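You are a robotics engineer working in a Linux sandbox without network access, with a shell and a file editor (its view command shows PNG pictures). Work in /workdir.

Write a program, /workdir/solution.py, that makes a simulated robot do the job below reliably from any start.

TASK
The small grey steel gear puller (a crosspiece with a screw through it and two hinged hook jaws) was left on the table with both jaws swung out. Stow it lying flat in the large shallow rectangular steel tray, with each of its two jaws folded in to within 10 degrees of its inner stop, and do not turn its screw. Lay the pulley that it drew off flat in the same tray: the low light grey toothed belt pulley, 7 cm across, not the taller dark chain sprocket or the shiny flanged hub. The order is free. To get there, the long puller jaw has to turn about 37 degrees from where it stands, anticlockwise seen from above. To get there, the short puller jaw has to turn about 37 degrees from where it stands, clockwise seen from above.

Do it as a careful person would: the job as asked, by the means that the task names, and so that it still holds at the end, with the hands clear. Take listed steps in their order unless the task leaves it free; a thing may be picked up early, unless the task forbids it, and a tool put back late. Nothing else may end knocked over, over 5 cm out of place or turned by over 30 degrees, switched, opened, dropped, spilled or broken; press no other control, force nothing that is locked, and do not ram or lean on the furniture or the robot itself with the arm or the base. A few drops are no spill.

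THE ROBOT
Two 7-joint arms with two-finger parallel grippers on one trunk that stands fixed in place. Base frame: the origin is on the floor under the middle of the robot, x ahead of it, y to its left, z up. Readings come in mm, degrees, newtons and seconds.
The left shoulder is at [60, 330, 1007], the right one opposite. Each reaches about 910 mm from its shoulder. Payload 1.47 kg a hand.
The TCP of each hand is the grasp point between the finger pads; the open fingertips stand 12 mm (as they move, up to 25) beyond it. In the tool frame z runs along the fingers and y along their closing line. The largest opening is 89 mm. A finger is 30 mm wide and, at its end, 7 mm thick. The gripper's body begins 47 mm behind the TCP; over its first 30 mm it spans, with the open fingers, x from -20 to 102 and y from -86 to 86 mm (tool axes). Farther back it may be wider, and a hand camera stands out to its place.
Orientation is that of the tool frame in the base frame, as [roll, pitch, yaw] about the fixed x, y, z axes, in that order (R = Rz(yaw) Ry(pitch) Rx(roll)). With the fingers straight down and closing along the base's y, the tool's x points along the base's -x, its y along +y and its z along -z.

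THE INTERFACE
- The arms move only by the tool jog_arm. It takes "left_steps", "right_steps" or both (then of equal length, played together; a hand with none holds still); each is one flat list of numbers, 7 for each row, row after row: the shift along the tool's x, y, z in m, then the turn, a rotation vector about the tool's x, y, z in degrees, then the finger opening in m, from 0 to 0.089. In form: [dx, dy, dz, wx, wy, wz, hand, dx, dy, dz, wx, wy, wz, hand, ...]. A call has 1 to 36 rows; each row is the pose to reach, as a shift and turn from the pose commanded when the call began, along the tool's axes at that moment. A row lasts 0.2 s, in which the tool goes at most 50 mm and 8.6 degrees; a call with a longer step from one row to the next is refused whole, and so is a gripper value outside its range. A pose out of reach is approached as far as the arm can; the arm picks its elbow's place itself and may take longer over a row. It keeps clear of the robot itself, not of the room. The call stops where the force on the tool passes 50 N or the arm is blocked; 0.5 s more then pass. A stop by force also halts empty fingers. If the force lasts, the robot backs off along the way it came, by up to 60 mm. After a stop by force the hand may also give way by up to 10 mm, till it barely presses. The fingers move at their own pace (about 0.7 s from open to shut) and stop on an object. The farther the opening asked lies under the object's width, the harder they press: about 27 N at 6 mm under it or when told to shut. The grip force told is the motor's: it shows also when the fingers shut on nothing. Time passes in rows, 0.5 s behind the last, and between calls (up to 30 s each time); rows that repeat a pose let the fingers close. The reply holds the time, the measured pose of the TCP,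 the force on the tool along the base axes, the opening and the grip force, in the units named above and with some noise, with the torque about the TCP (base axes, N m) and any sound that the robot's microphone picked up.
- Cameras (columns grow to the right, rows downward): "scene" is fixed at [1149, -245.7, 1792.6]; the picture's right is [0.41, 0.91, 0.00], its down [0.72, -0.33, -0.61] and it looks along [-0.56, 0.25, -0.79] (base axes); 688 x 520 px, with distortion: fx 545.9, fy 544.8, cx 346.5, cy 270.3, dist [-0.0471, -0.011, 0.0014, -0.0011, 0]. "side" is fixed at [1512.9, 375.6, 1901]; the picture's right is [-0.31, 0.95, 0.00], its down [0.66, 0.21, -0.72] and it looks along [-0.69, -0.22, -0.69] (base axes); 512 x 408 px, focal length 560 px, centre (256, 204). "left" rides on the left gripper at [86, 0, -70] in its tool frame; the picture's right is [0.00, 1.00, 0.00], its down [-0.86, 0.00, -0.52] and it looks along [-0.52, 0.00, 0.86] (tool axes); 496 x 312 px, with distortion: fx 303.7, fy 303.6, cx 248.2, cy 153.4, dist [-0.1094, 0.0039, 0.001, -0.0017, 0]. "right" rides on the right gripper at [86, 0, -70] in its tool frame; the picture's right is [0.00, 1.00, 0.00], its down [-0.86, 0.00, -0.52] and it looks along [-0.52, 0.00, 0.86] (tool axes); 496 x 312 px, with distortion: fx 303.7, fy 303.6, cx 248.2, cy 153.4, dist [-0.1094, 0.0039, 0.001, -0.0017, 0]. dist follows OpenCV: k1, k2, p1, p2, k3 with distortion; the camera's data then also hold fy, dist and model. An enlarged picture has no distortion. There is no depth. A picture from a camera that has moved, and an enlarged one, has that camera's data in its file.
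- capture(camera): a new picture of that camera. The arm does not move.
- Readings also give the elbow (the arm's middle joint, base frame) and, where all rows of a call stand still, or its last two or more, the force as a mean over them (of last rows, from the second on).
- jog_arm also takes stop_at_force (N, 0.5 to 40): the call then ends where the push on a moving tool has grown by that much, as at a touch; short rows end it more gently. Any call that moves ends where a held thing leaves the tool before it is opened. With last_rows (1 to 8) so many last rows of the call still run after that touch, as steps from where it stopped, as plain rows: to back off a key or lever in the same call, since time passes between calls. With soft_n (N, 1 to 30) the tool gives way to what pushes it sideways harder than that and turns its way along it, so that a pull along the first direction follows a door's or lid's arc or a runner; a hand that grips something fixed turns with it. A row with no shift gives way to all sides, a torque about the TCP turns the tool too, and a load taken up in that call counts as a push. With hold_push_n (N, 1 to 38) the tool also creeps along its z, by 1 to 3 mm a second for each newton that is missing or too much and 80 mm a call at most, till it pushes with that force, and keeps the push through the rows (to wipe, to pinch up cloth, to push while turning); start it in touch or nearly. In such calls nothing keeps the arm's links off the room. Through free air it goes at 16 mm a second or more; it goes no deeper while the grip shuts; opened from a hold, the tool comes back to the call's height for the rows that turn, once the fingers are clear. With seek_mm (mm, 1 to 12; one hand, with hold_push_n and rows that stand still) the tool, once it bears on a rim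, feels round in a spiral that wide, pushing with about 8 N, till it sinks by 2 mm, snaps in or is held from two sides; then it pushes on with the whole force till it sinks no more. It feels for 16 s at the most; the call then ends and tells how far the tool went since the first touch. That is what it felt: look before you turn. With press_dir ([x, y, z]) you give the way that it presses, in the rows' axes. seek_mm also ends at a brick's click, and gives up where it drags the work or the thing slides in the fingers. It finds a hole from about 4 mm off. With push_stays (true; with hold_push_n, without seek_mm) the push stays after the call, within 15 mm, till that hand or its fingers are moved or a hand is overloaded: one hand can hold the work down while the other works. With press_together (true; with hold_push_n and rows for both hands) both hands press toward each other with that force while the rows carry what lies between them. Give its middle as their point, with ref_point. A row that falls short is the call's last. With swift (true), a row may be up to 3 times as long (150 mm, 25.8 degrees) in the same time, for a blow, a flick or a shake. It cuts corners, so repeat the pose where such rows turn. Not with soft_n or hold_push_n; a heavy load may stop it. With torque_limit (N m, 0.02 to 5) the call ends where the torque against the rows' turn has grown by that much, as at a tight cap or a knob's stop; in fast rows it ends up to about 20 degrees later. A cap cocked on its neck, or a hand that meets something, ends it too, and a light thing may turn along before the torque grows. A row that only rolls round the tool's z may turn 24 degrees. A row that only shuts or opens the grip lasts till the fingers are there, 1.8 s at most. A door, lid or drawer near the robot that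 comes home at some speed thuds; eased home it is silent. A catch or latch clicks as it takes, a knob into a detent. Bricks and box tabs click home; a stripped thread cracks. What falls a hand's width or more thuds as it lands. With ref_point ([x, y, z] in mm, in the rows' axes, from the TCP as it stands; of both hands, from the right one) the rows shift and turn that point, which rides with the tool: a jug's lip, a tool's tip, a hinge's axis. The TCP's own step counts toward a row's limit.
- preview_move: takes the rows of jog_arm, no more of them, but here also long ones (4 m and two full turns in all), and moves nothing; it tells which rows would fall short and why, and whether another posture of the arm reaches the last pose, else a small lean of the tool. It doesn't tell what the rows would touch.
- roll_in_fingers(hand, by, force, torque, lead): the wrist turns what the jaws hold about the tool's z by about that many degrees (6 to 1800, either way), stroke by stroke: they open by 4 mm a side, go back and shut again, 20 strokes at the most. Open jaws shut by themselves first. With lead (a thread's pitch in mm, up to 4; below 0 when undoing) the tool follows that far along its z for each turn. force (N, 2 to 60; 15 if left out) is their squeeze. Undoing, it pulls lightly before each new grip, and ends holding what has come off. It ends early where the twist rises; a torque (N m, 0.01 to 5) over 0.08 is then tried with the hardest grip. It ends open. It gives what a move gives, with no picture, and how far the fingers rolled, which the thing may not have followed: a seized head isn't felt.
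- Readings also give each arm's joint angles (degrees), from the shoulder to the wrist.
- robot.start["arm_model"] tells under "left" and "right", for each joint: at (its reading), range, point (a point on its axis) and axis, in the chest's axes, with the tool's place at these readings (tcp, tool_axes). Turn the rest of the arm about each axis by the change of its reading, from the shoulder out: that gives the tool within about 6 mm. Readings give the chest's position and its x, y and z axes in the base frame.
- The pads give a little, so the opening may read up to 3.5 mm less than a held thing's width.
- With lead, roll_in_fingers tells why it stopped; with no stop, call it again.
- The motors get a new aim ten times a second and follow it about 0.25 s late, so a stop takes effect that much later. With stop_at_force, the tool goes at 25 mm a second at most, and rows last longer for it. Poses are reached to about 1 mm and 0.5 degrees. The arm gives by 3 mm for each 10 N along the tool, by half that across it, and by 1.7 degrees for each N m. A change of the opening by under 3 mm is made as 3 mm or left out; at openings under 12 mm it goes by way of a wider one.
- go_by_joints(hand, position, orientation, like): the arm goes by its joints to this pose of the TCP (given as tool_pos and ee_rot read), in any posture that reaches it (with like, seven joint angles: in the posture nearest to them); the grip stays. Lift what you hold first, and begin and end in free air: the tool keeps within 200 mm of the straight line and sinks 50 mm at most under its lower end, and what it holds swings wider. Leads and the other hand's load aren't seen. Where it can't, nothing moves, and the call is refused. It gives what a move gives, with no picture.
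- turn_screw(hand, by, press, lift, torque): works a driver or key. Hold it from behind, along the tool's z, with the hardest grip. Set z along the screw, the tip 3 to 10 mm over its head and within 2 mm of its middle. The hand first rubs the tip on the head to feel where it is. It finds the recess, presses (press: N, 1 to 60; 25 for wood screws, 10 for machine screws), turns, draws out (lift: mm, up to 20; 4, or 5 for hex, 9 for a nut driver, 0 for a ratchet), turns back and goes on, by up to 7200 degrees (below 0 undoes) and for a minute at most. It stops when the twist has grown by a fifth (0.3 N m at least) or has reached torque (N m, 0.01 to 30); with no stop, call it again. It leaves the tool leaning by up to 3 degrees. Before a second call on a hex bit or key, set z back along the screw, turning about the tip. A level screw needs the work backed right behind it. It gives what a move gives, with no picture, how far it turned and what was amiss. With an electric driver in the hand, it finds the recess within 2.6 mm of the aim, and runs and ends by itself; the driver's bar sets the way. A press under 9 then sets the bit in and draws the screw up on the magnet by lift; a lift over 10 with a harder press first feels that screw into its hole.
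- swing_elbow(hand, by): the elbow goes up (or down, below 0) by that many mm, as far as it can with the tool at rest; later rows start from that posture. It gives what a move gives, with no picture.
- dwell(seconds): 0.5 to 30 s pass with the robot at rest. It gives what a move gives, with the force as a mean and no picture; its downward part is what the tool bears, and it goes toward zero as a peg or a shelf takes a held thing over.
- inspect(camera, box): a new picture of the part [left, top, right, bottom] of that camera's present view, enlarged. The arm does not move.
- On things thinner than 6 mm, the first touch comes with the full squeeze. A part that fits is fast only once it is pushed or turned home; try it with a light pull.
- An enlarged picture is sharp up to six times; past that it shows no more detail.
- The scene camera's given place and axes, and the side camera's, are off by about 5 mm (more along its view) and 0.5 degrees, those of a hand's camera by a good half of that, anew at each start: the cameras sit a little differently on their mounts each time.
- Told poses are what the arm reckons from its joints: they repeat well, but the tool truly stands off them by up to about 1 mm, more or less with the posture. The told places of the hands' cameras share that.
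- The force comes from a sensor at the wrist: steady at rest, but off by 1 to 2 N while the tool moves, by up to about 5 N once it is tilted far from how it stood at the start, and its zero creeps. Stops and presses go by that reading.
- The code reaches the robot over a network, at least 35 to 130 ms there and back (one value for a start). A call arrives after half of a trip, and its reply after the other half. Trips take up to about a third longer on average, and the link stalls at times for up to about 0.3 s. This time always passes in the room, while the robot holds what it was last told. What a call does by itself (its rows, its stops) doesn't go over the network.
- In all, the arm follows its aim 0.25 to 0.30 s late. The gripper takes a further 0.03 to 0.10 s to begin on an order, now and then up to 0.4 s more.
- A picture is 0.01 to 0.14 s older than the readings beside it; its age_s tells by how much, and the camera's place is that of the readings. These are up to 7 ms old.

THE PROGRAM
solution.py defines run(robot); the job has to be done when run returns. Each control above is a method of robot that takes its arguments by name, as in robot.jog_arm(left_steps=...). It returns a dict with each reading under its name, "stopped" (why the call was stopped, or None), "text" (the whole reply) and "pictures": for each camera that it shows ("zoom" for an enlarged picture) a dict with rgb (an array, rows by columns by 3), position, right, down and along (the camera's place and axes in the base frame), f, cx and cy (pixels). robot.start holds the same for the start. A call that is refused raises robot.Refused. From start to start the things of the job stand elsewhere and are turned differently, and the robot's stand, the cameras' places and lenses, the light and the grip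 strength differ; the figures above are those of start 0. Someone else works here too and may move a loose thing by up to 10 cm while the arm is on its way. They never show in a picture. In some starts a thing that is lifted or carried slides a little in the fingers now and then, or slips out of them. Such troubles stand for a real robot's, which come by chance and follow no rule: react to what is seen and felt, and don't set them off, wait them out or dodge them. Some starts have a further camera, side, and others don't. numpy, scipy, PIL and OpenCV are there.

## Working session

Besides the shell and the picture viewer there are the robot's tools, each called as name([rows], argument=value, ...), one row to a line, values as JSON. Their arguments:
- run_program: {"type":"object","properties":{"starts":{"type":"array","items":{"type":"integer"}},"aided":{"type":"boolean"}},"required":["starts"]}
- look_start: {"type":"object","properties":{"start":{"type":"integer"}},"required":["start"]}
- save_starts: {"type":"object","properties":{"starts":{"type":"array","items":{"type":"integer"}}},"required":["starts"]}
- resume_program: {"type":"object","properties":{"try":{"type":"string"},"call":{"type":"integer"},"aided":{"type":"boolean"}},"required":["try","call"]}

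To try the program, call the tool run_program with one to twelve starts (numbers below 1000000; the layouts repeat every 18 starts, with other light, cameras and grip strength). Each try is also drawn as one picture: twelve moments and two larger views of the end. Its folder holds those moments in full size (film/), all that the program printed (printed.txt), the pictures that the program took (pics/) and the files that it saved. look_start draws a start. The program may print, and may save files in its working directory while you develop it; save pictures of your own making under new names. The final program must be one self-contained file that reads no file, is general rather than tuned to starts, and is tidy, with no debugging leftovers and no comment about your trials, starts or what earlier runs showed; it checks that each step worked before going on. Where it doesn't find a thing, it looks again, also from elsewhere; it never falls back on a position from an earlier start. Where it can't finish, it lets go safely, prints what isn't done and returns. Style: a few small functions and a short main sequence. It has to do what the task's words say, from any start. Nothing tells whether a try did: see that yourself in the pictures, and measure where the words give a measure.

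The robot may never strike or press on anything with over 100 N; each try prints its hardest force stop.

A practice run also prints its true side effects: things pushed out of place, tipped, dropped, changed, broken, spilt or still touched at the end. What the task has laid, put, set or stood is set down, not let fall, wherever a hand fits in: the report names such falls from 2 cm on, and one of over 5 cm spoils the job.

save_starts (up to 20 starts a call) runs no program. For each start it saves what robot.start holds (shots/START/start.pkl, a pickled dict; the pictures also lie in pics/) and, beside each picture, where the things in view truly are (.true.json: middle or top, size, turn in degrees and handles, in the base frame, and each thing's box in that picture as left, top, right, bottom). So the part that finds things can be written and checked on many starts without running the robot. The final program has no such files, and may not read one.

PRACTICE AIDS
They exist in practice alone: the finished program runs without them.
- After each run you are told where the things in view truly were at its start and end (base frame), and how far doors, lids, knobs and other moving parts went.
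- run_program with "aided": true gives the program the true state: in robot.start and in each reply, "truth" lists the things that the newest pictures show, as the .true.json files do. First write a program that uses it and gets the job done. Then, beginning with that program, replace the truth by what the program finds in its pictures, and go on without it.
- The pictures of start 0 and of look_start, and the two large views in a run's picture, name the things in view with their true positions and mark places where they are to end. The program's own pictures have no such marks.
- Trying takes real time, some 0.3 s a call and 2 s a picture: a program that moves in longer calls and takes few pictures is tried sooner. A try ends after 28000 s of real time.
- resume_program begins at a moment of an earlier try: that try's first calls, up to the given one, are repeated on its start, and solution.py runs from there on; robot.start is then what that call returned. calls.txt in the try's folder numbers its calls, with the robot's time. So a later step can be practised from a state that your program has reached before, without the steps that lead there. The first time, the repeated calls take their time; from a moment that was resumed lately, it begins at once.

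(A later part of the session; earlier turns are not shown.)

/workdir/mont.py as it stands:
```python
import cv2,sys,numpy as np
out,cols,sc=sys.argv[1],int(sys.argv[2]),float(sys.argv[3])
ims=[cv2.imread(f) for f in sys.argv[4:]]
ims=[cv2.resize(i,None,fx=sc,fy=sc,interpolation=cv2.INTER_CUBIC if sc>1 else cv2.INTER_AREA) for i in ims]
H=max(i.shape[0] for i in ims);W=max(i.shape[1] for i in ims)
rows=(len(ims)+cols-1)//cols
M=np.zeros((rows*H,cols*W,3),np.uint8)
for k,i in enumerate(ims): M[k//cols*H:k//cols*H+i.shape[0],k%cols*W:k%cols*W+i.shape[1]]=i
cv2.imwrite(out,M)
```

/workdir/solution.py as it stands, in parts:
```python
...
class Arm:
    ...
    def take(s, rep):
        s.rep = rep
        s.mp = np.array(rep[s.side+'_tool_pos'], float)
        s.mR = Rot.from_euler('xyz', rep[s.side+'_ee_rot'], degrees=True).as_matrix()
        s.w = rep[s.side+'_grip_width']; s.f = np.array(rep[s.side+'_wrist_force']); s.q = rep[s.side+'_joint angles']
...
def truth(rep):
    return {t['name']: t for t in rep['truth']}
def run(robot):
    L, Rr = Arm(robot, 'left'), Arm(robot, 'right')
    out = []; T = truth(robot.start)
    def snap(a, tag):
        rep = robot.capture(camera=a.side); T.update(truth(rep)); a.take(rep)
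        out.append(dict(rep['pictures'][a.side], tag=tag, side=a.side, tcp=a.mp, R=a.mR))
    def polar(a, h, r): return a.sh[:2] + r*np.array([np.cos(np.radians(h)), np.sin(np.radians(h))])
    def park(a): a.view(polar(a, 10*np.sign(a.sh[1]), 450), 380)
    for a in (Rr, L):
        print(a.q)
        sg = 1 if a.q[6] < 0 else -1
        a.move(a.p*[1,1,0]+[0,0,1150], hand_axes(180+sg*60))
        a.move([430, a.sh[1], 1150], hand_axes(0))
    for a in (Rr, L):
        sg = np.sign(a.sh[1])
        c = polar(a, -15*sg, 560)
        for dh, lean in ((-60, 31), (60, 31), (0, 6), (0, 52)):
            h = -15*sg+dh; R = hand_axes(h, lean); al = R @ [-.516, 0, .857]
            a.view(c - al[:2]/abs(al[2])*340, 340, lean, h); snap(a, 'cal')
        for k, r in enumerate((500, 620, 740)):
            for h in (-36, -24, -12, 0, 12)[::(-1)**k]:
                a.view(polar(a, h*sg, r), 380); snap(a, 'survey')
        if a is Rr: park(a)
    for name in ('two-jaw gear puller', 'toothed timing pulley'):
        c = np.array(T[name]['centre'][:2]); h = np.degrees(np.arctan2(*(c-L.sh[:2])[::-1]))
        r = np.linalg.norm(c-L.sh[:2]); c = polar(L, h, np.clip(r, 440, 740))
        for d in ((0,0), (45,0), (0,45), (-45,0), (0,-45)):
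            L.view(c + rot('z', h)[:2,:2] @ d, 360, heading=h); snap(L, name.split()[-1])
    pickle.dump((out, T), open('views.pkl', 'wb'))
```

run_program(starts=[7,8,13,15,17,11], aided=true)

```text
start 7: the program crashed; ended at 11 s after 6 calls; force stops 0; side effects: none; picture: runs/004_start7/film.png
truly, at the start (base frame, mm): two-jaw gear puller middle [452.0, 537.0, 871.0], turned 18.0 degrees; drip tray top [801.0, 279.0, 864.0], turned 53.0 degrees; long puller jaw middle [493.0, 512.0, 868.0], turned to 35.0 degrees (shut -4.0, open 45.0); short puller jaw middle [476.0, 576.0, 868.0], turned to 35.0 degrees (shut -4.0, open 45.0); toothed timing pulley middle [371.0, 441.0, 873.0], turned -31.0 degrees; split coupling cover middle [469.0, 342.0, 892.0], turned 45.0 degrees; puller forcing screw middle [405.0, 521.0, 868.0], turned to 1440.0 degrees (shut 0.0, open 6912.0); polished stepped shaft middle [531.0, 492.0, 873.0], turned 45.0 degrees; black step pulley middle [285.0, 532.0, 888.0], turned 45.0 degrees; dark v-belt sheave middle [561.0, 426.0, 872.0], turned 45.0 degrees; flanged chain sprocket middle [359.0, 604.0, 887.0], turned 45.0 degrees; pitted thin-wall tube middle [239.0, 598.0, 925.0], turned 45.0 degrees; wide steel tube middle [297.0, 664.0, 924.0], turned 45.0 degrees; bearing inner ring middle [647.0, 536.0, 892.0], turned to 0.0 degrees (shut 0.0, open 360.0); seamed steel pipe middle [360.0, 718.0, 925.0], turned 45.0 degrees; black pillow block bearing middle [646.0, 537.0, 893.0], turned 45.0 degrees
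truly, at the end (base frame, mm): two-jaw gear puller middle [452.0, 537.0, 871.0], turned 18.0 degrees; drip tray top [801.0, 279.0, 864.0], turned 53.0 degrees; long puller jaw middle [493.0, 512.0, 868.0], turned to 35.0 degrees (shut -4.0, open 45.0); short puller jaw middle [476.0, 576.0, 868.0], turned to 35.0 degrees (shut -4.0, open 45.0); toothed timing pulley middle [371.0, 441.0, 873.0], turned -31.0 degrees; split coupling cover middle [469.0, 342.0, 892.0], turned 45.0 degrees; dark v-belt sheave middle [561.0, 426.0, 872.0], turned 45.0 degrees; polished stepped shaft middle [531.0, 492.0, 873.0], turned 45.0 degrees; puller forcing screw middle [405.0, 521.0, 868.0], turned to 1440.0 degrees (shut 0.0, open 6912.0); black step pulley middle [285.0, 532.0, 888.0], turned 45.0 degrees; flanged chain sprocket middle [359.0, 604.0, 887.0], turned 45.0 degrees; bearing inner ring middle [647.0, 536.0, 892.0], turned to 0.0 degrees (shut 0.0, open 360.0); pitted thin-wall tube middle [239.0, 598.0, 925.0], turned 45.0 degrees; black pillow block bearing middle [646.0, 537.0, 893.0], turned 45.0 degrees; wide steel tube middle [297.0, 664.0, 924.0], turned 45.0 degrees
truly, parts that move: long puller jaw turns from -4 (shut) to 45 (open) degrees: 35 at the start, 35 to 35 on the way, 35 at the end; short puller jaw turns from -4 (shut) to 45 (open) degrees: 35 at the start, 35 to 35 on the way, 35 at the end; puller forcing screw turns from 0 (shut) to 6912 (open) degrees: 1440 at the start, 1440 to 1440 on the way, 1440 at the end; bearing inner ring turns from 0 (shut) to 360 (open) degrees: 0 at the start, 0 to 0 on the way, 0 at the end
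[33.4, 12.3, 9.5, 81.8, -2.0, 86.0, -137.2]
right [ 430. -330. 1150.] err [ 27.1 310.9  -0.6] 105.2 [-0.2, 72.5, 137.3, 70.3, -85.9, 139.3, -175.1] el [328.1, -296.2, 1131.9] w 88.9 f [ 0.4  0.  -0.2] ['right hand out of reach, approached as far as the arm can: row 3 (row 3: joint 7 at its end (1 is at the shoulder); short by 22.0 mm and 8.0 degrees)']
[-62.0, -24.6, 33.5, 113.6, 13.3, 87.4, 148.4]
right [ 575. -159. 1096.] err [-117.7  140.3   53.5] 67.13 [-0.2, 72.4, 137.1, 70.2, -85.9, 139.2, -175.1] el [328.0, -295.0, 1132.1] w 88.9 f [ 0.  -0.1  0. ] ['right hand out of reach, approached as far as the arm can: row 1 (row 1: joint 7 at its end (1 is at the shoulder); short by 21.0 mm and 7.0 degrees)']
Traceback (most recent call last):
  File "solution.py", line 78, in run
    a.view(c - al[:2]/abs(al[2])*340, 340, lean, h); snap(a, 'cal')
                                                     ~~~~^^^^^^^^^^
  File "solution.py", line 64, in snap
    rep = robot.capture(camera=a.side); T.update(truth(rep)); a.take(rep)
                                                              ~~~~~~^^^^^
  File "solution.py", line 22, in take
    s.mp = np.array(rep[s.side+'_tool_pos'], float)
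                    ~~~^^^^^^^^^^^^^^^^^^^^
KeyError: 'right_tool_pos'

start 8: the program crashed; ended at 11 s after 6 calls; force stops 0; side effects: none; picture: runs/004_start8/film.png
truly, at the start (base frame, mm): two-jaw gear puller middle [667.0, 116.0, 871.0], turned -56.0 degrees; drip tray top [590.0, -285.0, 864.0], turned -90.0 degrees; long puller jaw middle [655.0, 69.0, 868.0], turned to 35.0 degrees (shut -4.0, open 45.0); short puller jaw middle [711.0, 103.0, 868.0], turned to 35.0 degrees (shut -4.0, open 45.0); toothed timing pulley middle [713.0, 228.0, 873.0], turned 0.0 degrees; black step pulley middle [528.0, 224.0, 888.0], turned 0.0 degrees; pitted thin-wall tube middle [542.0, 304.0, 925.0], turned 0.0 degrees; split coupling cover middle [524.0, -40.0, 892.0], turned 0.0 degrees; flanged chain sprocket middle [631.0, 223.0, 887.0], turned 0.0 degrees; wide steel tube middle [630.0, 310.0, 924.0], turned 0.0 degrees; puller forcing screw middle [639.0, 157.0, 868.0], turned to 1440.0 degrees (shut 0.0, open 6912.0); dark v-belt sheave middle [648.0, -46.0, 872.0], turned 0.0 degrees; stainless drip tray middle [590.0, -285.0, 870.0], turned -90.0 degrees; polished stepped shaft middle [673.0, 22.0, 873.0], turned 0.0 degrees; seamed steel pipe middle [712.0, 303.0, 925.0], turned 0.0 degrees
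truly, at the end (base frame, mm): two-jaw gear puller middle [667.0, 116.0, 871.0], turned -56.0 degrees; drip tray top [590.0, -285.0, 864.0], turned -90.0 degrees; long puller jaw middle [655.0, 69.0, 868.0], turned to 35.0 degrees (shut -4.0, open 45.0); short puller jaw middle [711.0, 103.0, 868.0], turned to 35.0 degrees (shut -4.0, open 45.0); toothed timing pulley middle [713.0, 228.0, 873.0], turned 0.0 degrees; pitted thin-wall tube middle [542.0, 304.0, 925.0], turned 0.0 degrees; wide steel tube middle [630.0, 310.0, 924.0], turned 0.0 degrees; black step pulley middle [528.0, 224.0, 888.0], turned 0.0 degrees; split coupling cover middle [524.0, -40.0, 892.0], turned 0.0 degrees; flanged chain sprocket middle [631.0, 223.0, 887.0], turned 0.0 degrees; seamed steel pipe middle [712.0, 303.0, 925.0], turned 0.0 degrees; stainless drip tray middle [590.0, -285.0, 870.0], turned -90.0 degrees; puller forcing screw middle [639.0, 157.0, 868.0], turned to 1440.0 degrees (shut 0.0, open 6912.0); dark v-belt sheave middle [648.0, -46.0, 872.0], turned 0.0 degrees; narrow rusty pipe middle [788.0, 305.0, 925.0], turned 0.0 degrees; polished stepped shaft middle [673.0, 22.0, 873.0], turned 0.0 degrees
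truly, parts that move: long puller jaw turns from -4 (shut) to 45 (open) degrees: 35 at the start, 35 to 35 on the way, 35 at the end; short puller jaw turns from -4 (shut) to 45 (open) degrees: 35 at the start, 35 to 35 on the way, 35 at the end; puller forcing screw turns from 0 (shut) to 6912 (open) degrees: 1440 at the start, 1440 to 1440 on the way, 1440 at the end
[50.4, -15.6, -12.2, 101.5, -3.2, 93.7, -141.7]
right [ 430. -330. 1150.] err [-38.4 161.   -0.3] 86.2 [168.0, -86.5, -22.7, 94.9, -69.9, 155.6, -175.4] el [347.0, -370.0, 1073.0] w 88.9 f [-0.2 -0.2 -0.2] ["right hand out of reach, approached as far as the arm can: row 5 (row 5: the arm would meet the robot's body; short by 7.0 mm and 4.0 degrees)"]
[56.0, -27.9, -19.4, 117.8, -8.9, 88.7, -141.0]
right [ 575. -159. 1096.] err [-183.4  -11.    54.3] 51.25 [167.9, -86.4, -22.8, 94.9, -69.8, 155.6, -175.4] el [346.9, -371.0, 1073.9] w 88.9 f [-0.2  0.2 -0.1] ["right hand out of reach, approached as far as the arm can: row 1 (row 1: the arm would meet the robot's body; short by 27.0 mm and 7.0 degrees)"]
Traceback (most recent call last):
  File "solution.py", line 78, in run
    a.view(c - al[:2]/abs(al[2])*340, 340, lean, h); snap(a, 'cal')
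                                                     ~~~~^^^^^^^^^^
  File "solution.py", line 64, in snap
    rep = robot.capture(camera=a.side); T.update(truth(rep)); a.take(rep)
                                                              ~~~~~~^^^^^
  File "solution.py", line 22, in take
    s.mp = np.array(rep[s.side+'_tool_pos'], float)
                    ~~~^^^^^^^^^^^^^^^^^^^^
KeyError: 'right_tool_pos'

start 13: the program crashed; ended at 11 s after 6 calls; force stops 0; side effects: none; picture: runs/004_start13/film.png
truly, at the start (base frame, mm): two-jaw gear puller middle [582.0, 115.0, 871.0], turned -84.0 degrees; drip tray top [574.0, -320.0, 864.0], turned -57.0 degrees; long puller jaw middle [550.0, 79.0, 868.0], turned to 35.0 degrees (shut -4.0, open 45.0); short puller jaw middle [615.0, 82.0, 868.0], turned to 35.0 degrees (shut -4.0, open 45.0); toothed timing pulley middle [690.0, 116.0, 873.0], turned -90.0 degrees; pitted thin-wall tube middle [542.0, 304.0, 925.0], turned 0.0 degrees; black step pulley middle [528.0, 224.0, 888.0], turned 0.0 degrees; puller forcing screw middle [577.0, 163.0, 870.0], turned to 1440.0 degrees (shut 0.0, open 6912.0); wide steel tube middle [630.0, 310.0, 924.0], turned 0.0 degrees; flanged chain sprocket middle [631.0, 223.0, 887.0], turned 0.0 degrees; split coupling cover middle [524.0, -40.0, 892.0], turned 0.0 degrees; seamed steel pipe middle [712.0, 303.0, 925.0], turned 0.0 degrees; polished stepped shaft middle [673.0, 22.0, 873.0], turned 0.0 degrees; dark v-belt sheave middle [648.0, -46.0, 872.0], turned 0.0 degrees; stainless drip tray middle [574.0, -320.0, 870.0], turned -57.0 degrees; narrow rusty pipe middle [788.0, 305.0, 925.0], turned 0.0 degrees
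truly, at the end (base frame, mm): two-jaw gear puller middle [582.0, 115.0, 871.0], turned -84.0 degrees; drip tray top [574.0, -320.0, 864.0], turned -57.0 degrees; long puller jaw middle [550.0, 79.0, 868.0], turned to 35.0 degrees (shut -4.0, open 45.0); short puller jaw middle [615.0, 82.0, 868.0], turned to 35.0 degrees (shut -4.0, open 45.0); toothed timing pulley middle [690.0, 116.0, 873.0], turned -90.0 degrees; pitted thin-wall tube middle [542.0, 304.0, 925.0], turned 0.0 degrees; wide steel tube middle [630.0, 310.0, 924.0], turned 0.0 degrees; black step pulley middle [528.0, 224.0, 888.0], turned 0.0 degrees; split coupling cover middle [524.0, -40.0, 892.0], turned 0.0 degrees; flanged chain sprocket middle [631.0, 223.0, 887.0], turned 0.0 degrees; puller forcing screw middle [577.0, 163.0, 870.0], turned to 1440.0 degrees (shut 0.0, open 6912.0); seamed steel pipe middle [712.0, 303.0, 925.0], turned 0.0 degrees; stainless drip tray middle [574.0, -320.0, 870.0], turned -57.0 degrees; dark v-belt sheave middle [648.0, -46.0, 872.0], turned 0.0 degrees; narrow rusty pipe middle [788.0, 305.0, 925.0], turned 0.0 degrees; polished stepped shaft middle [673.0, 22.0, 873.0], turned 0.0 degrees
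truly, parts that move: long puller jaw turns from -4 (shut) to 45 (open) degrees: 35 at the start, 35 to 35 on the way, 35 at the end; short puller jaw turns from -4 (shut) to 45 (open) degrees: 35 at the start, 35 to 35 on the way, 35 at the end; puller forcing screw turns from 0 (shut) to 6912 (open) degrees: 1440 at the start, 1440 to 1440 on the way, 1440 at the end
[54.6, -16.6, -16.0, 99.4, -4.6, 96.5, -141.3]
right [ 430. -330. 1150.] err [-40.3 153.7  -0.5] 86.3 [166.6, -86.7, -22.6, 95.8, -68.7, 155.5, -175.3] el [347.0, -376.9, 1072.1] w 88.8 f [ 0.3 -0.2 -0.2] ["right hand out of reach, approached as far as the arm can: row 5 (row 5: the arm would meet the robot's body; short by 7.0 mm and 4.0 degrees)"]
[72.0, -30.5, -40.1, 116.7, -19.1, 87.6, -143.1]
right [ 574. -159. 1096.] err [-184.7  -18.1   54.3] 51.27 [166.6, -86.5, -22.7, 95.7, -68.7, 155.5, -175.4] el [346.1, -378.0, 1072.9] w 88.8 f [0.2 0.  0. ] ["right hand out of reach, approached as far as the arm can: row 1 (row 1: the arm would meet the robot's body; short by 28.0 mm and 7.0 degrees)"]
Traceback (most recent call last):
  File "solution.py", line 78, in run
    a.view(c - al[:2]/abs(al[2])*340, 340, lean, h); snap(a, 'cal')
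                                                     ~~~~^^^^^^^^^^
  File "solution.py", line 64, in snap
    rep = robot.capture(camera=a.side); T.update(truth(rep)); a.take(rep)
                                                              ~~~~~~^^^^^
  File "solution.py", line 22, in take
    s.mp = np.array(rep[s.side+'_tool_pos'], float)
                    ~~~^^^^^^^^^^^^^^^^^^^^
KeyError: 'right_tool_pos'

start 15: the program crashed; ended at 13 s after 6 calls; force stops 0; side effects: none; picture: runs/004_start15/film.png
truly, at the start (base frame, mm): two-jaw gear puller middle [479.0, 193.0, 871.0], turned -19.0 degrees; drip tray top [552.0, -223.0, 864.0], turned 88.0 degrees; long puller jaw middle [497.0, 149.0, 868.0], turned to 33.1 degrees (shut -4.0, open 45.0); short puller jaw middle [523.0, 209.0, 868.0], turned to 35.0 degrees (shut -4.0, open 45.0); toothed timing pulley middle [705.0, 205.0, 873.0], turned 35.0 degrees; pitted thin-wall tube middle [542.0, 404.0, 925.0], turned 0.0 degrees; split coupling cover middle [524.0, 60.0, 892.0], turned 0.0 degrees; black step pulley middle [528.0, 324.0, 888.0], turned 0.0 degrees; wide steel tube middle [630.0, 410.0, 924.0], turned 0.0 degrees; puller forcing screw middle [432.0, 209.0, 868.0], turned to 1440.0 degrees (shut 0.0, open 6912.0); flanged chain sprocket middle [631.0, 323.0, 887.0], turned 0.0 degrees; stainless drip tray middle [552.0, -223.0, 870.0], turned 88.0 degrees; seamed steel pipe middle [712.0, 403.0, 925.0], turned 0.0 degrees; dark v-belt sheave middle [648.0, 54.0, 872.0], turned 0.0 degrees; polished stepped shaft middle [673.0, 122.0, 873.0], turned 0.0 degrees; narrow rusty pipe middle [788.0, 405.0, 925.0], turned 0.0 degrees
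truly, at the end (base frame, mm): two-jaw gear puller middle [479.0, 193.0, 871.0], turned -19.0 degrees; drip tray top [552.0, -223.0, 864.0], turned 88.0 degrees; long puller jaw middle [497.0, 149.0, 868.0], turned to 33.1 degrees (shut -4.0, open 45.0); short puller jaw middle [523.0, 209.0, 868.0], turned to 35.0 degrees (shut -4.0, open 45.0); toothed timing pulley middle [705.0, 205.0, 873.0], turned 35.0 degrees; pitted thin-wall tube middle [542.0, 404.0, 925.0], turned 0.0 degrees; black step pulley middle [528.0, 324.0, 888.0], turned 0.0 degrees; puller forcing screw middle [432.0, 209.0, 868.0], turned to 1440.0 degrees (shut 0.0, open 6912.0); wide steel tube middle [630.0, 410.0, 924.0], turned 0.0 degrees; split coupling cover middle [524.0, 60.0, 892.0], turned 0.0 degrees; flanged chain sprocket middle [631.0, 323.0, 887.0], turned 0.0 degrees; stainless drip tray middle [552.0, -223.0, 870.0], turned 88.0 degrees; seamed steel pipe middle [712.0, 403.0, 925.0], turned 0.0 degrees; dark v-belt sheave middle [648.0, 54.0, 872.0], turned 0.0 degrees; polished stepped shaft middle [673.0, 122.0, 873.0], turned 0.0 degrees; narrow rusty pipe middle [788.0, 405.0, 925.0], turned 0.0 degrees
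truly, parts that move: long puller jaw turns from -4 (shut) to 45 (open) degrees: 33.1 at the start, 33.1 to 33.1 on the way, 33.1 at the end; short puller jaw turns from -4 (shut) to 45 (open) degrees: 35 at the start, 35 to 35 on the way, 35 at the end; puller forcing screw turns from 0 (shut) to 6912 (open) degrees: 1440 at the start, 1440 to 1440 on the way, 1440 at the end
[38.8, -3.0, 4.1, 91.5, 0.2, 91.5, -137.1]
right [ 430. -330. 1150.] err [-29.2 229.9  -0.9] 89.1 [175.2, -83.7, -27.5, 89.2, -77.9, 151.8, -175.3] el [347.2, -330.1, 1084.9] w 88.8 f [ 0.2  0.2 -0.4] ['right hand out of reach, approached as far as the arm can: row 5 (row 5: joint 1, 7 at its end (1 is at the shoulder); short by 17.0 mm and 7.0 degrees)']
[78.0, -46.5, -46.8, 104.6, -33.8, 107.8, -149.8]
right [ 575. -159. 1096.] err [-173.6   58.4   54.1] 53.54 [175.2, -83.4, -27.6, 89.1, -77.8, 151.8, -175.3] el [347.0, -330.0, 1087.0] w 88.8 f [ 0.  -0.1 -0.2] ['right hand out of reach, approached as far as the arm can: row 1 (row 1: joint 1, 7 at its end (1 is at the shoulder); short by 27.0 mm and 8.0 degrees)']
Traceback (most recent call last):
  File "solution.py", line 78, in run
    a.view(c - al[:2]/abs(al[2])*340, 340, lean, h); snap(a, 'cal')
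                                                     ~~~~^^^^^^^^^^
  File "solution.py", line 64, in snap
    rep = robot.capture(camera=a.side); T.update(truth(rep)); a.take(rep)
                                                              ~~~~~~^^^^^
  File "solution.py", line 22, in take
    s.mp = np.array(rep[s.side+'_tool_pos'], float)
                    ~~~^^^^^^^^^^^^^^^^^^^^
KeyError: 'right_tool_pos'

start 17: the program crashed; ended at 11 s after 6 calls; force stops 0; side effects: none; picture: runs/004_start17/film.png
truly, at the start (base frame, mm): two-jaw gear puller middle [765.0, 122.0, 871.0], turned -92.0 degrees; drip tray top [556.0, -348.0, 864.0], turned -79.0 degrees; long puller jaw middle [727.0, 91.0, 868.0], turned to 35.0 degrees (shut -4.0, open 45.0); short puller jaw middle [793.0, 85.0, 868.0], turned to 35.0 degrees (shut -4.0, open 45.0); toothed timing pulley middle [816.0, 399.0, 873.0], turned -155.0 degrees; pitted thin-wall tube middle [542.0, 304.0, 925.0], turned 0.0 degrees; black step pulley middle [528.0, 224.0, 888.0], turned 0.0 degrees; split coupling cover middle [524.0, -40.0, 892.0], turned 0.0 degrees; wide steel tube middle [630.0, 310.0, 924.0], turned 0.0 degrees; flanged chain sprocket middle [631.0, 223.0, 887.0], turned 0.0 degrees; dark v-belt sheave middle [648.0, -46.0, 872.0], turned 0.0 degrees; seamed steel pipe middle [712.0, 303.0, 925.0], turned 0.0 degrees; stainless drip tray middle [556.0, -348.0, 870.0], turned -79.0 degrees; polished stepped shaft middle [673.0, 22.0, 873.0], turned 0.0 degrees; narrow rusty pipe middle [788.0, 305.0, 925.0], turned 0.0 degrees; puller forcing screw middle [766.0, 171.0, 868.0], turned to 1440.0 degrees (shut 0.0, open 6912.0)
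truly, at the end (base frame, mm): two-jaw gear puller middle [765.0, 122.0, 871.0], turned -92.0 degrees; drip tray top [556.0, -348.0, 864.0], turned -79.0 degrees; long puller jaw middle [727.0, 91.0, 868.0], turned to 35.0 degrees (shut -4.0, open 45.0); short puller jaw middle [793.0, 85.0, 868.0], turned to 35.0 degrees (shut -4.0, open 45.0); toothed timing pulley middle [816.0, 399.0, 873.0], turned -155.0 degrees; pitted thin-wall tube middle [542.0, 304.0, 925.0], turned 0.0 degrees; wide steel tube middle [630.0, 310.0, 924.0], turned 0.0 degrees; black step pulley middle [528.0, 224.0, 888.0], turned 0.0 degrees; split coupling cover middle [524.0, -40.0, 892.0], turned 0.0 degrees; flanged chain sprocket middle [631.0, 223.0, 887.0], turned 0.0 degrees; seamed steel pipe middle [712.0, 303.0, 925.0], turned 0.0 degrees; stainless drip tray middle [556.0, -348.0, 870.0], turned -79.0 degrees; dark v-belt sheave middle [648.0, -46.0, 872.0], turned 0.0 degrees; narrow rusty pipe middle [788.0, 305.0, 925.0], turned 0.0 degrees; polished stepped shaft middle [673.0, 22.0, 873.0], turned 0.0 degrees
truly, parts that move: long puller jaw turns from -4 (shut) to 45 (open) degrees: 35 at the start, 35 to 35 on the way, 35 at the end; short puller jaw turns from -4 (shut) to 45 (open) degrees: 35 at the start, 35 to 35 on the way, 35 at the end; puller forcing screw turns from 0 (shut) to 6912 (open) degrees: 1440 at the start, 1440 to 1440 on the way, 1440 at the end
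[55.0, -20.4, -17.3, 119.9, -6.1, 79.8, -140.1]
right [ 430. -330. 1150.] err [-39.3 152.4  -0.7] 86.4 [166.8, -86.9, -22.2, 95.8, -69.0, 155.8, -175.2] el [347.1, -377.0, 1070.9] w 88.8 f [ 0.1 -0.2  0.1] ["right hand out of reach, approached as far as the arm can: row 5 (row 5: the arm would meet the robot's body; short by 7.0 mm and 4.0 degrees)"]
[44.7, -27.6, -22.7, 124.4, -10.4, 81.5, -154.3]
right [ 575. -159. 1096.] err [-184.2  -19.    53.8] 51.48 [166.8, -86.8, -22.3, 95.8, -68.9, 155.8, -175.2] el [347.1, -376.9, 1072.0] w 88.8 f [0.2 0.1 0. ] ["right hand out of reach, approached as far as the arm can: row 1 (row 1: the arm would meet the robot's body; short by 28.0 mm and 7.0 degrees)"]
Traceback (most recent call last):
  File "solution.py", line 78, in run
    a.view(c - al[:2]/abs(al[2])*340, 340, lean, h); snap(a, 'cal')
                                                     ~~~~^^^^^^^^^^
  File "solution.py", line 64, in snap
    rep = robot.capture(camera=a.side); T.update(truth(rep)); a.take(rep)
                                                              ~~~~~~^^^^^
  File "solution.py", line 22, in take
    s.mp = np.array(rep[s.side+'_tool_pos'], float)
                    ~~~^^^^^^^^^^^^^^^^^^^^
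KeyError: 'right_tool_pos'

start 11: the program crashed; ended at 11 s after 6 calls; force stops 0; side effects: none; picture: runs/004_start11/film.png
truly, at the start (base frame, mm): two-jaw gear puller middle [717.0, 166.0, 871.0], turned -56.0 degrees; drip tray top [726.0, -245.0, 864.0], turned 23.0 degrees; long puller jaw middle [705.0, 119.0, 868.0], turned to 35.0 degrees (shut -4.0, open 45.0); short puller jaw middle [761.0, 153.0, 868.0], turned to 35.0 degrees (shut -4.0, open 45.0); toothed timing pulley middle [613.0, 159.0, 873.0], turned 138.0 degrees; split coupling cover middle [574.0, 10.0, 892.0], turned 0.0 degrees; black step pulley middle [578.0, 274.0, 888.0], turned 0.0 degrees; pitted thin-wall tube middle [592.0, 354.0, 925.0], turned 0.0 degrees; dark v-belt sheave middle [698.0, 4.0, 872.0], turned 0.0 degrees; polished stepped shaft middle [723.0, 72.0, 873.0], turned 0.0 degrees; flanged chain sprocket middle [681.0, 273.0, 887.0], turned 0.0 degrees; puller forcing screw middle [689.0, 207.0, 868.0], turned to 1440.0 degrees (shut 0.0, open 6912.0); wide steel tube middle [680.0, 360.0, 924.0], turned 0.0 degrees; stainless drip tray middle [726.0, -245.0, 870.0], turned 23.0 degrees
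truly, at the end (base frame, mm): two-jaw gear puller middle [717.0, 166.0, 871.0], turned -56.0 degrees; drip tray top [726.0, -245.0, 864.0], turned 23.0 degrees; long puller jaw middle [705.0, 119.0, 868.0], turned to 35.0 degrees (shut -4.0, open 45.0); short puller jaw middle [761.0, 153.0, 868.0], turned to 35.0 degrees (shut -4.0, open 45.0); toothed timing pulley middle [613.0, 159.0, 873.0], turned 138.0 degrees; pitted thin-wall tube middle [592.0, 354.0, 925.0], turned 0.0 degrees; black step pulley middle [578.0, 274.0, 888.0], turned 0.0 degrees; wide steel tube middle [680.0, 360.0, 924.0], turned 0.0 degrees; split coupling cover middle [574.0, 10.0, 892.0], turned 0.0 degrees; flanged chain sprocket middle [681.0, 273.0, 887.0], turned 0.0 degrees; seamed steel pipe middle [762.0, 353.0, 925.0], turned 0.0 degrees; puller forcing screw middle [689.0, 207.0, 868.0], turned to 1440.0 degrees (shut 0.0, open 6912.0); dark v-belt sheave middle [698.0, 4.0, 872.0], turned 0.0 degrees; stainless drip tray middle [726.0, -245.0, 870.0], turned 23.0 degrees
truly, parts that move: long puller jaw turns from -4 (shut) to 45 (open) degrees: 35 at the start, 35 to 35 on the way, 35 at the end; short puller jaw turns from -4 (shut) to 45 (open) degrees: 35 at the start, 35 to 35 on the way, 35 at the end; puller forcing screw turns from 0 (shut) to 6912 (open) degrees: 1440 at the start, 1440 to 1440 on the way, 1440 at the end
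[38.4, -12.7, -0.1, 113.6, -0.1, 79.0, -141.7]
right [ 430. -330. 1150.] err [-3.220e+01  1.866e+02  1.000e-01] 87.0 [172.2, -86.0, -23.2, 92.2, -74.4, 155.8, -175.6] el [349.0, -348.9, 1075.7] w 88.9 f [ 0.2 -0.5  0.2] ["right hand out of reach, approached as far as the arm can: row 5 (row 5: the arm would meet the robot's body; short by 10.0 mm and 5.0 degrees)"]
[68.7, -32.6, -27.6, 116.6, -14.5, 92.9, -135.9]
right [ 575. -159. 1096.] err [-177.1   15.    54.7] 51.83 [172.2, -85.9, -23.3, 92.2, -74.3, 155.8, -175.6] el [349.0, -348.9, 1075.7] w 88.9 f [ 0.3 -0.1  0.3] ['right hand out of reach, approached as far as the arm can: row 1 (row 1: joint 7 at its end (1 is at the shoulder); short by 27.0 mm and 7.0 degrees)']
Traceback (most recent call last):
  File "solution.py", line 78, in run
    a.view(c - al[:2]/abs(al[2])*340, 340, lean, h); snap(a, 'cal')
                                                     ~~~~^^^^^^^^^^
  File "solution.py", line 64, in snap
    rep = robot.capture(camera=a.side); T.update(truth(rep)); a.take(rep)
                                                              ~~~~~~^^^^^
  File "solution.py", line 22, in take
    s.mp = np.array(rep[s.side+'_tool_pos'], float)
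                    ~~~^^^^^^^^^^^^^^^^^^^^
KeyError: 'right_tool_pos'
```

```bash
cd /workdir; ls runs
```

```text
002_start0
003_start0
004_start11
004_start13
004_start15
004_start17
004_start7
004_start8
```

```bash
cd /workdir; rm -rf runs/004_*; python3 - <<'E'
s=open('solution.py').read()
s=s.replace("T.update(truth(rep)); a.take(rep)","T.update(truth(rep))").replace("sg = 1 if a.q[6] < 0 else -1","sg = np.sign(a.sh[1]-a.p[1])").replace("        print(a.q)\n","")
open('solution.py','w').write(s)
E
```

```text
(no output)
```

run_program(starts=[8], aided=true)

```text
start 8: the program ran to its end; ended at 109 s after 101 calls; force stops 0; side effects: none; picture: runs/005_start8/film.png
truly, at the start (base frame, mm): two-jaw gear puller middle [667.0, 116.0, 871.0], turned -56.0 degrees; drip tray top [590.0, -285.0, 864.0], turned -90.0 degrees; long puller jaw middle [655.0, 69.0, 868.0], turned to 35.0 degrees (shut -4.0, open 45.0); short puller jaw middle [711.0, 103.0, 868.0], turned to 35.0 degrees (shut -4.0, open 45.0); toothed timing pulley middle [713.0, 228.0, 873.0], turned 0.0 degrees; black step pulley middle [528.0, 224.0, 888.0], turned 0.0 degrees; pitted thin-wall tube middle [542.0, 304.0, 925.0], turned 0.0 degrees; split coupling cover middle [524.0, -40.0, 892.0], turned 0.0 degrees; flanged chain sprocket middle [631.0, 223.0, 887.0], turned 0.0 degrees; wide steel tube middle [630.0, 310.0, 924.0], turned 0.0 degrees; puller forcing screw middle [639.0, 157.0, 868.0], turned to 1440.0 degrees (shut 0.0, open 6912.0); dark v-belt sheave middle [648.0, -46.0, 872.0], turned 0.0 degrees; stainless drip tray middle [590.0, -285.0, 870.0], turned -90.0 degrees; polished stepped shaft middle [673.0, 22.0, 873.0], turned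 0.0 degrees; seamed steel pipe middle [712.0, 303.0, 925.0], turned 0.0 degrees
truly, at the end (base frame, mm): two-jaw gear puller middle [667.0, 116.0, 871.0], turned -56.0 degrees; drip tray top [590.0, -285.0, 864.0], turned -90.0 degrees; long puller jaw middle [655.0, 69.0, 868.0], turned to 35.0 degrees (shut -4.0, open 45.0); short puller jaw middle [711.0, 103.0, 868.0], turned to 35.0 degrees (shut -4.0, open 45.0); toothed timing pulley middle [713.0, 228.0, 873.0], turned 0.0 degrees; seamed steel pipe middle [712.0, 303.0, 925.0], turned 0.0 degrees; wide steel tube middle [630.0, 310.0, 924.0], turned 0.0 degrees; flanged chain sprocket middle [631.0, 223.0, 887.0], turned 0.0 degrees; puller forcing screw middle [639.0, 157.0, 868.0], turned to 1440.0 degrees (shut 0.0, open 6912.0); narrow rusty pipe middle [788.0, 305.0, 925.0], turned 0.0 degrees; pitted thin-wall tube middle [542.0, 304.0, 925.0], turned 0.0 degrees; bright flanged hub middle [798.0, 232.0, 886.0], turned 0.0 degrees; black step pulley middle [528.0, 224.0, 888.0], turned 0.0 degrees; polished stepped shaft middle [673.0, 22.0, 873.0], turned 0.0 degrees; corroded stub shaft middle [861.0, 115.0, 874.0], turned 0.0 degrees; stainless drip tray middle [590.0, -285.0, 870.0], turned -90.0 degrees
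truly, parts that move: long puller jaw turns from -4 (shut) to 45 (open) degrees: 35 at the start, 35 to 35 on the way, 35 at the end; short puller jaw turns from -4 (shut) to 45 (open) degrees: 35 at the start, 35 to 35 on the way, 35 at the end; puller forcing screw turns from 0 (shut) to 6912 (open) degrees: 1440 at the start, 1440 to 1440 on the way, 1440 at the end; bearing inner ring turns from 0 (shut) to 360 (open) degrees: 0 at the start, 0 to 0 on the way, 0 at the end; black valve button slides from 0 (shut) to 4 (open) mm: -0 at the start, -0 to -0 on the way, -0 at the end
```

```bash
cd /workdir; d=$(ls -d runs/* | tail -1); python3 mont.py v/a.png 6 0.62 $(ls $d/pics/*_{left,right}.png | sort | tail -n +3)
```

```text
(no output)
```

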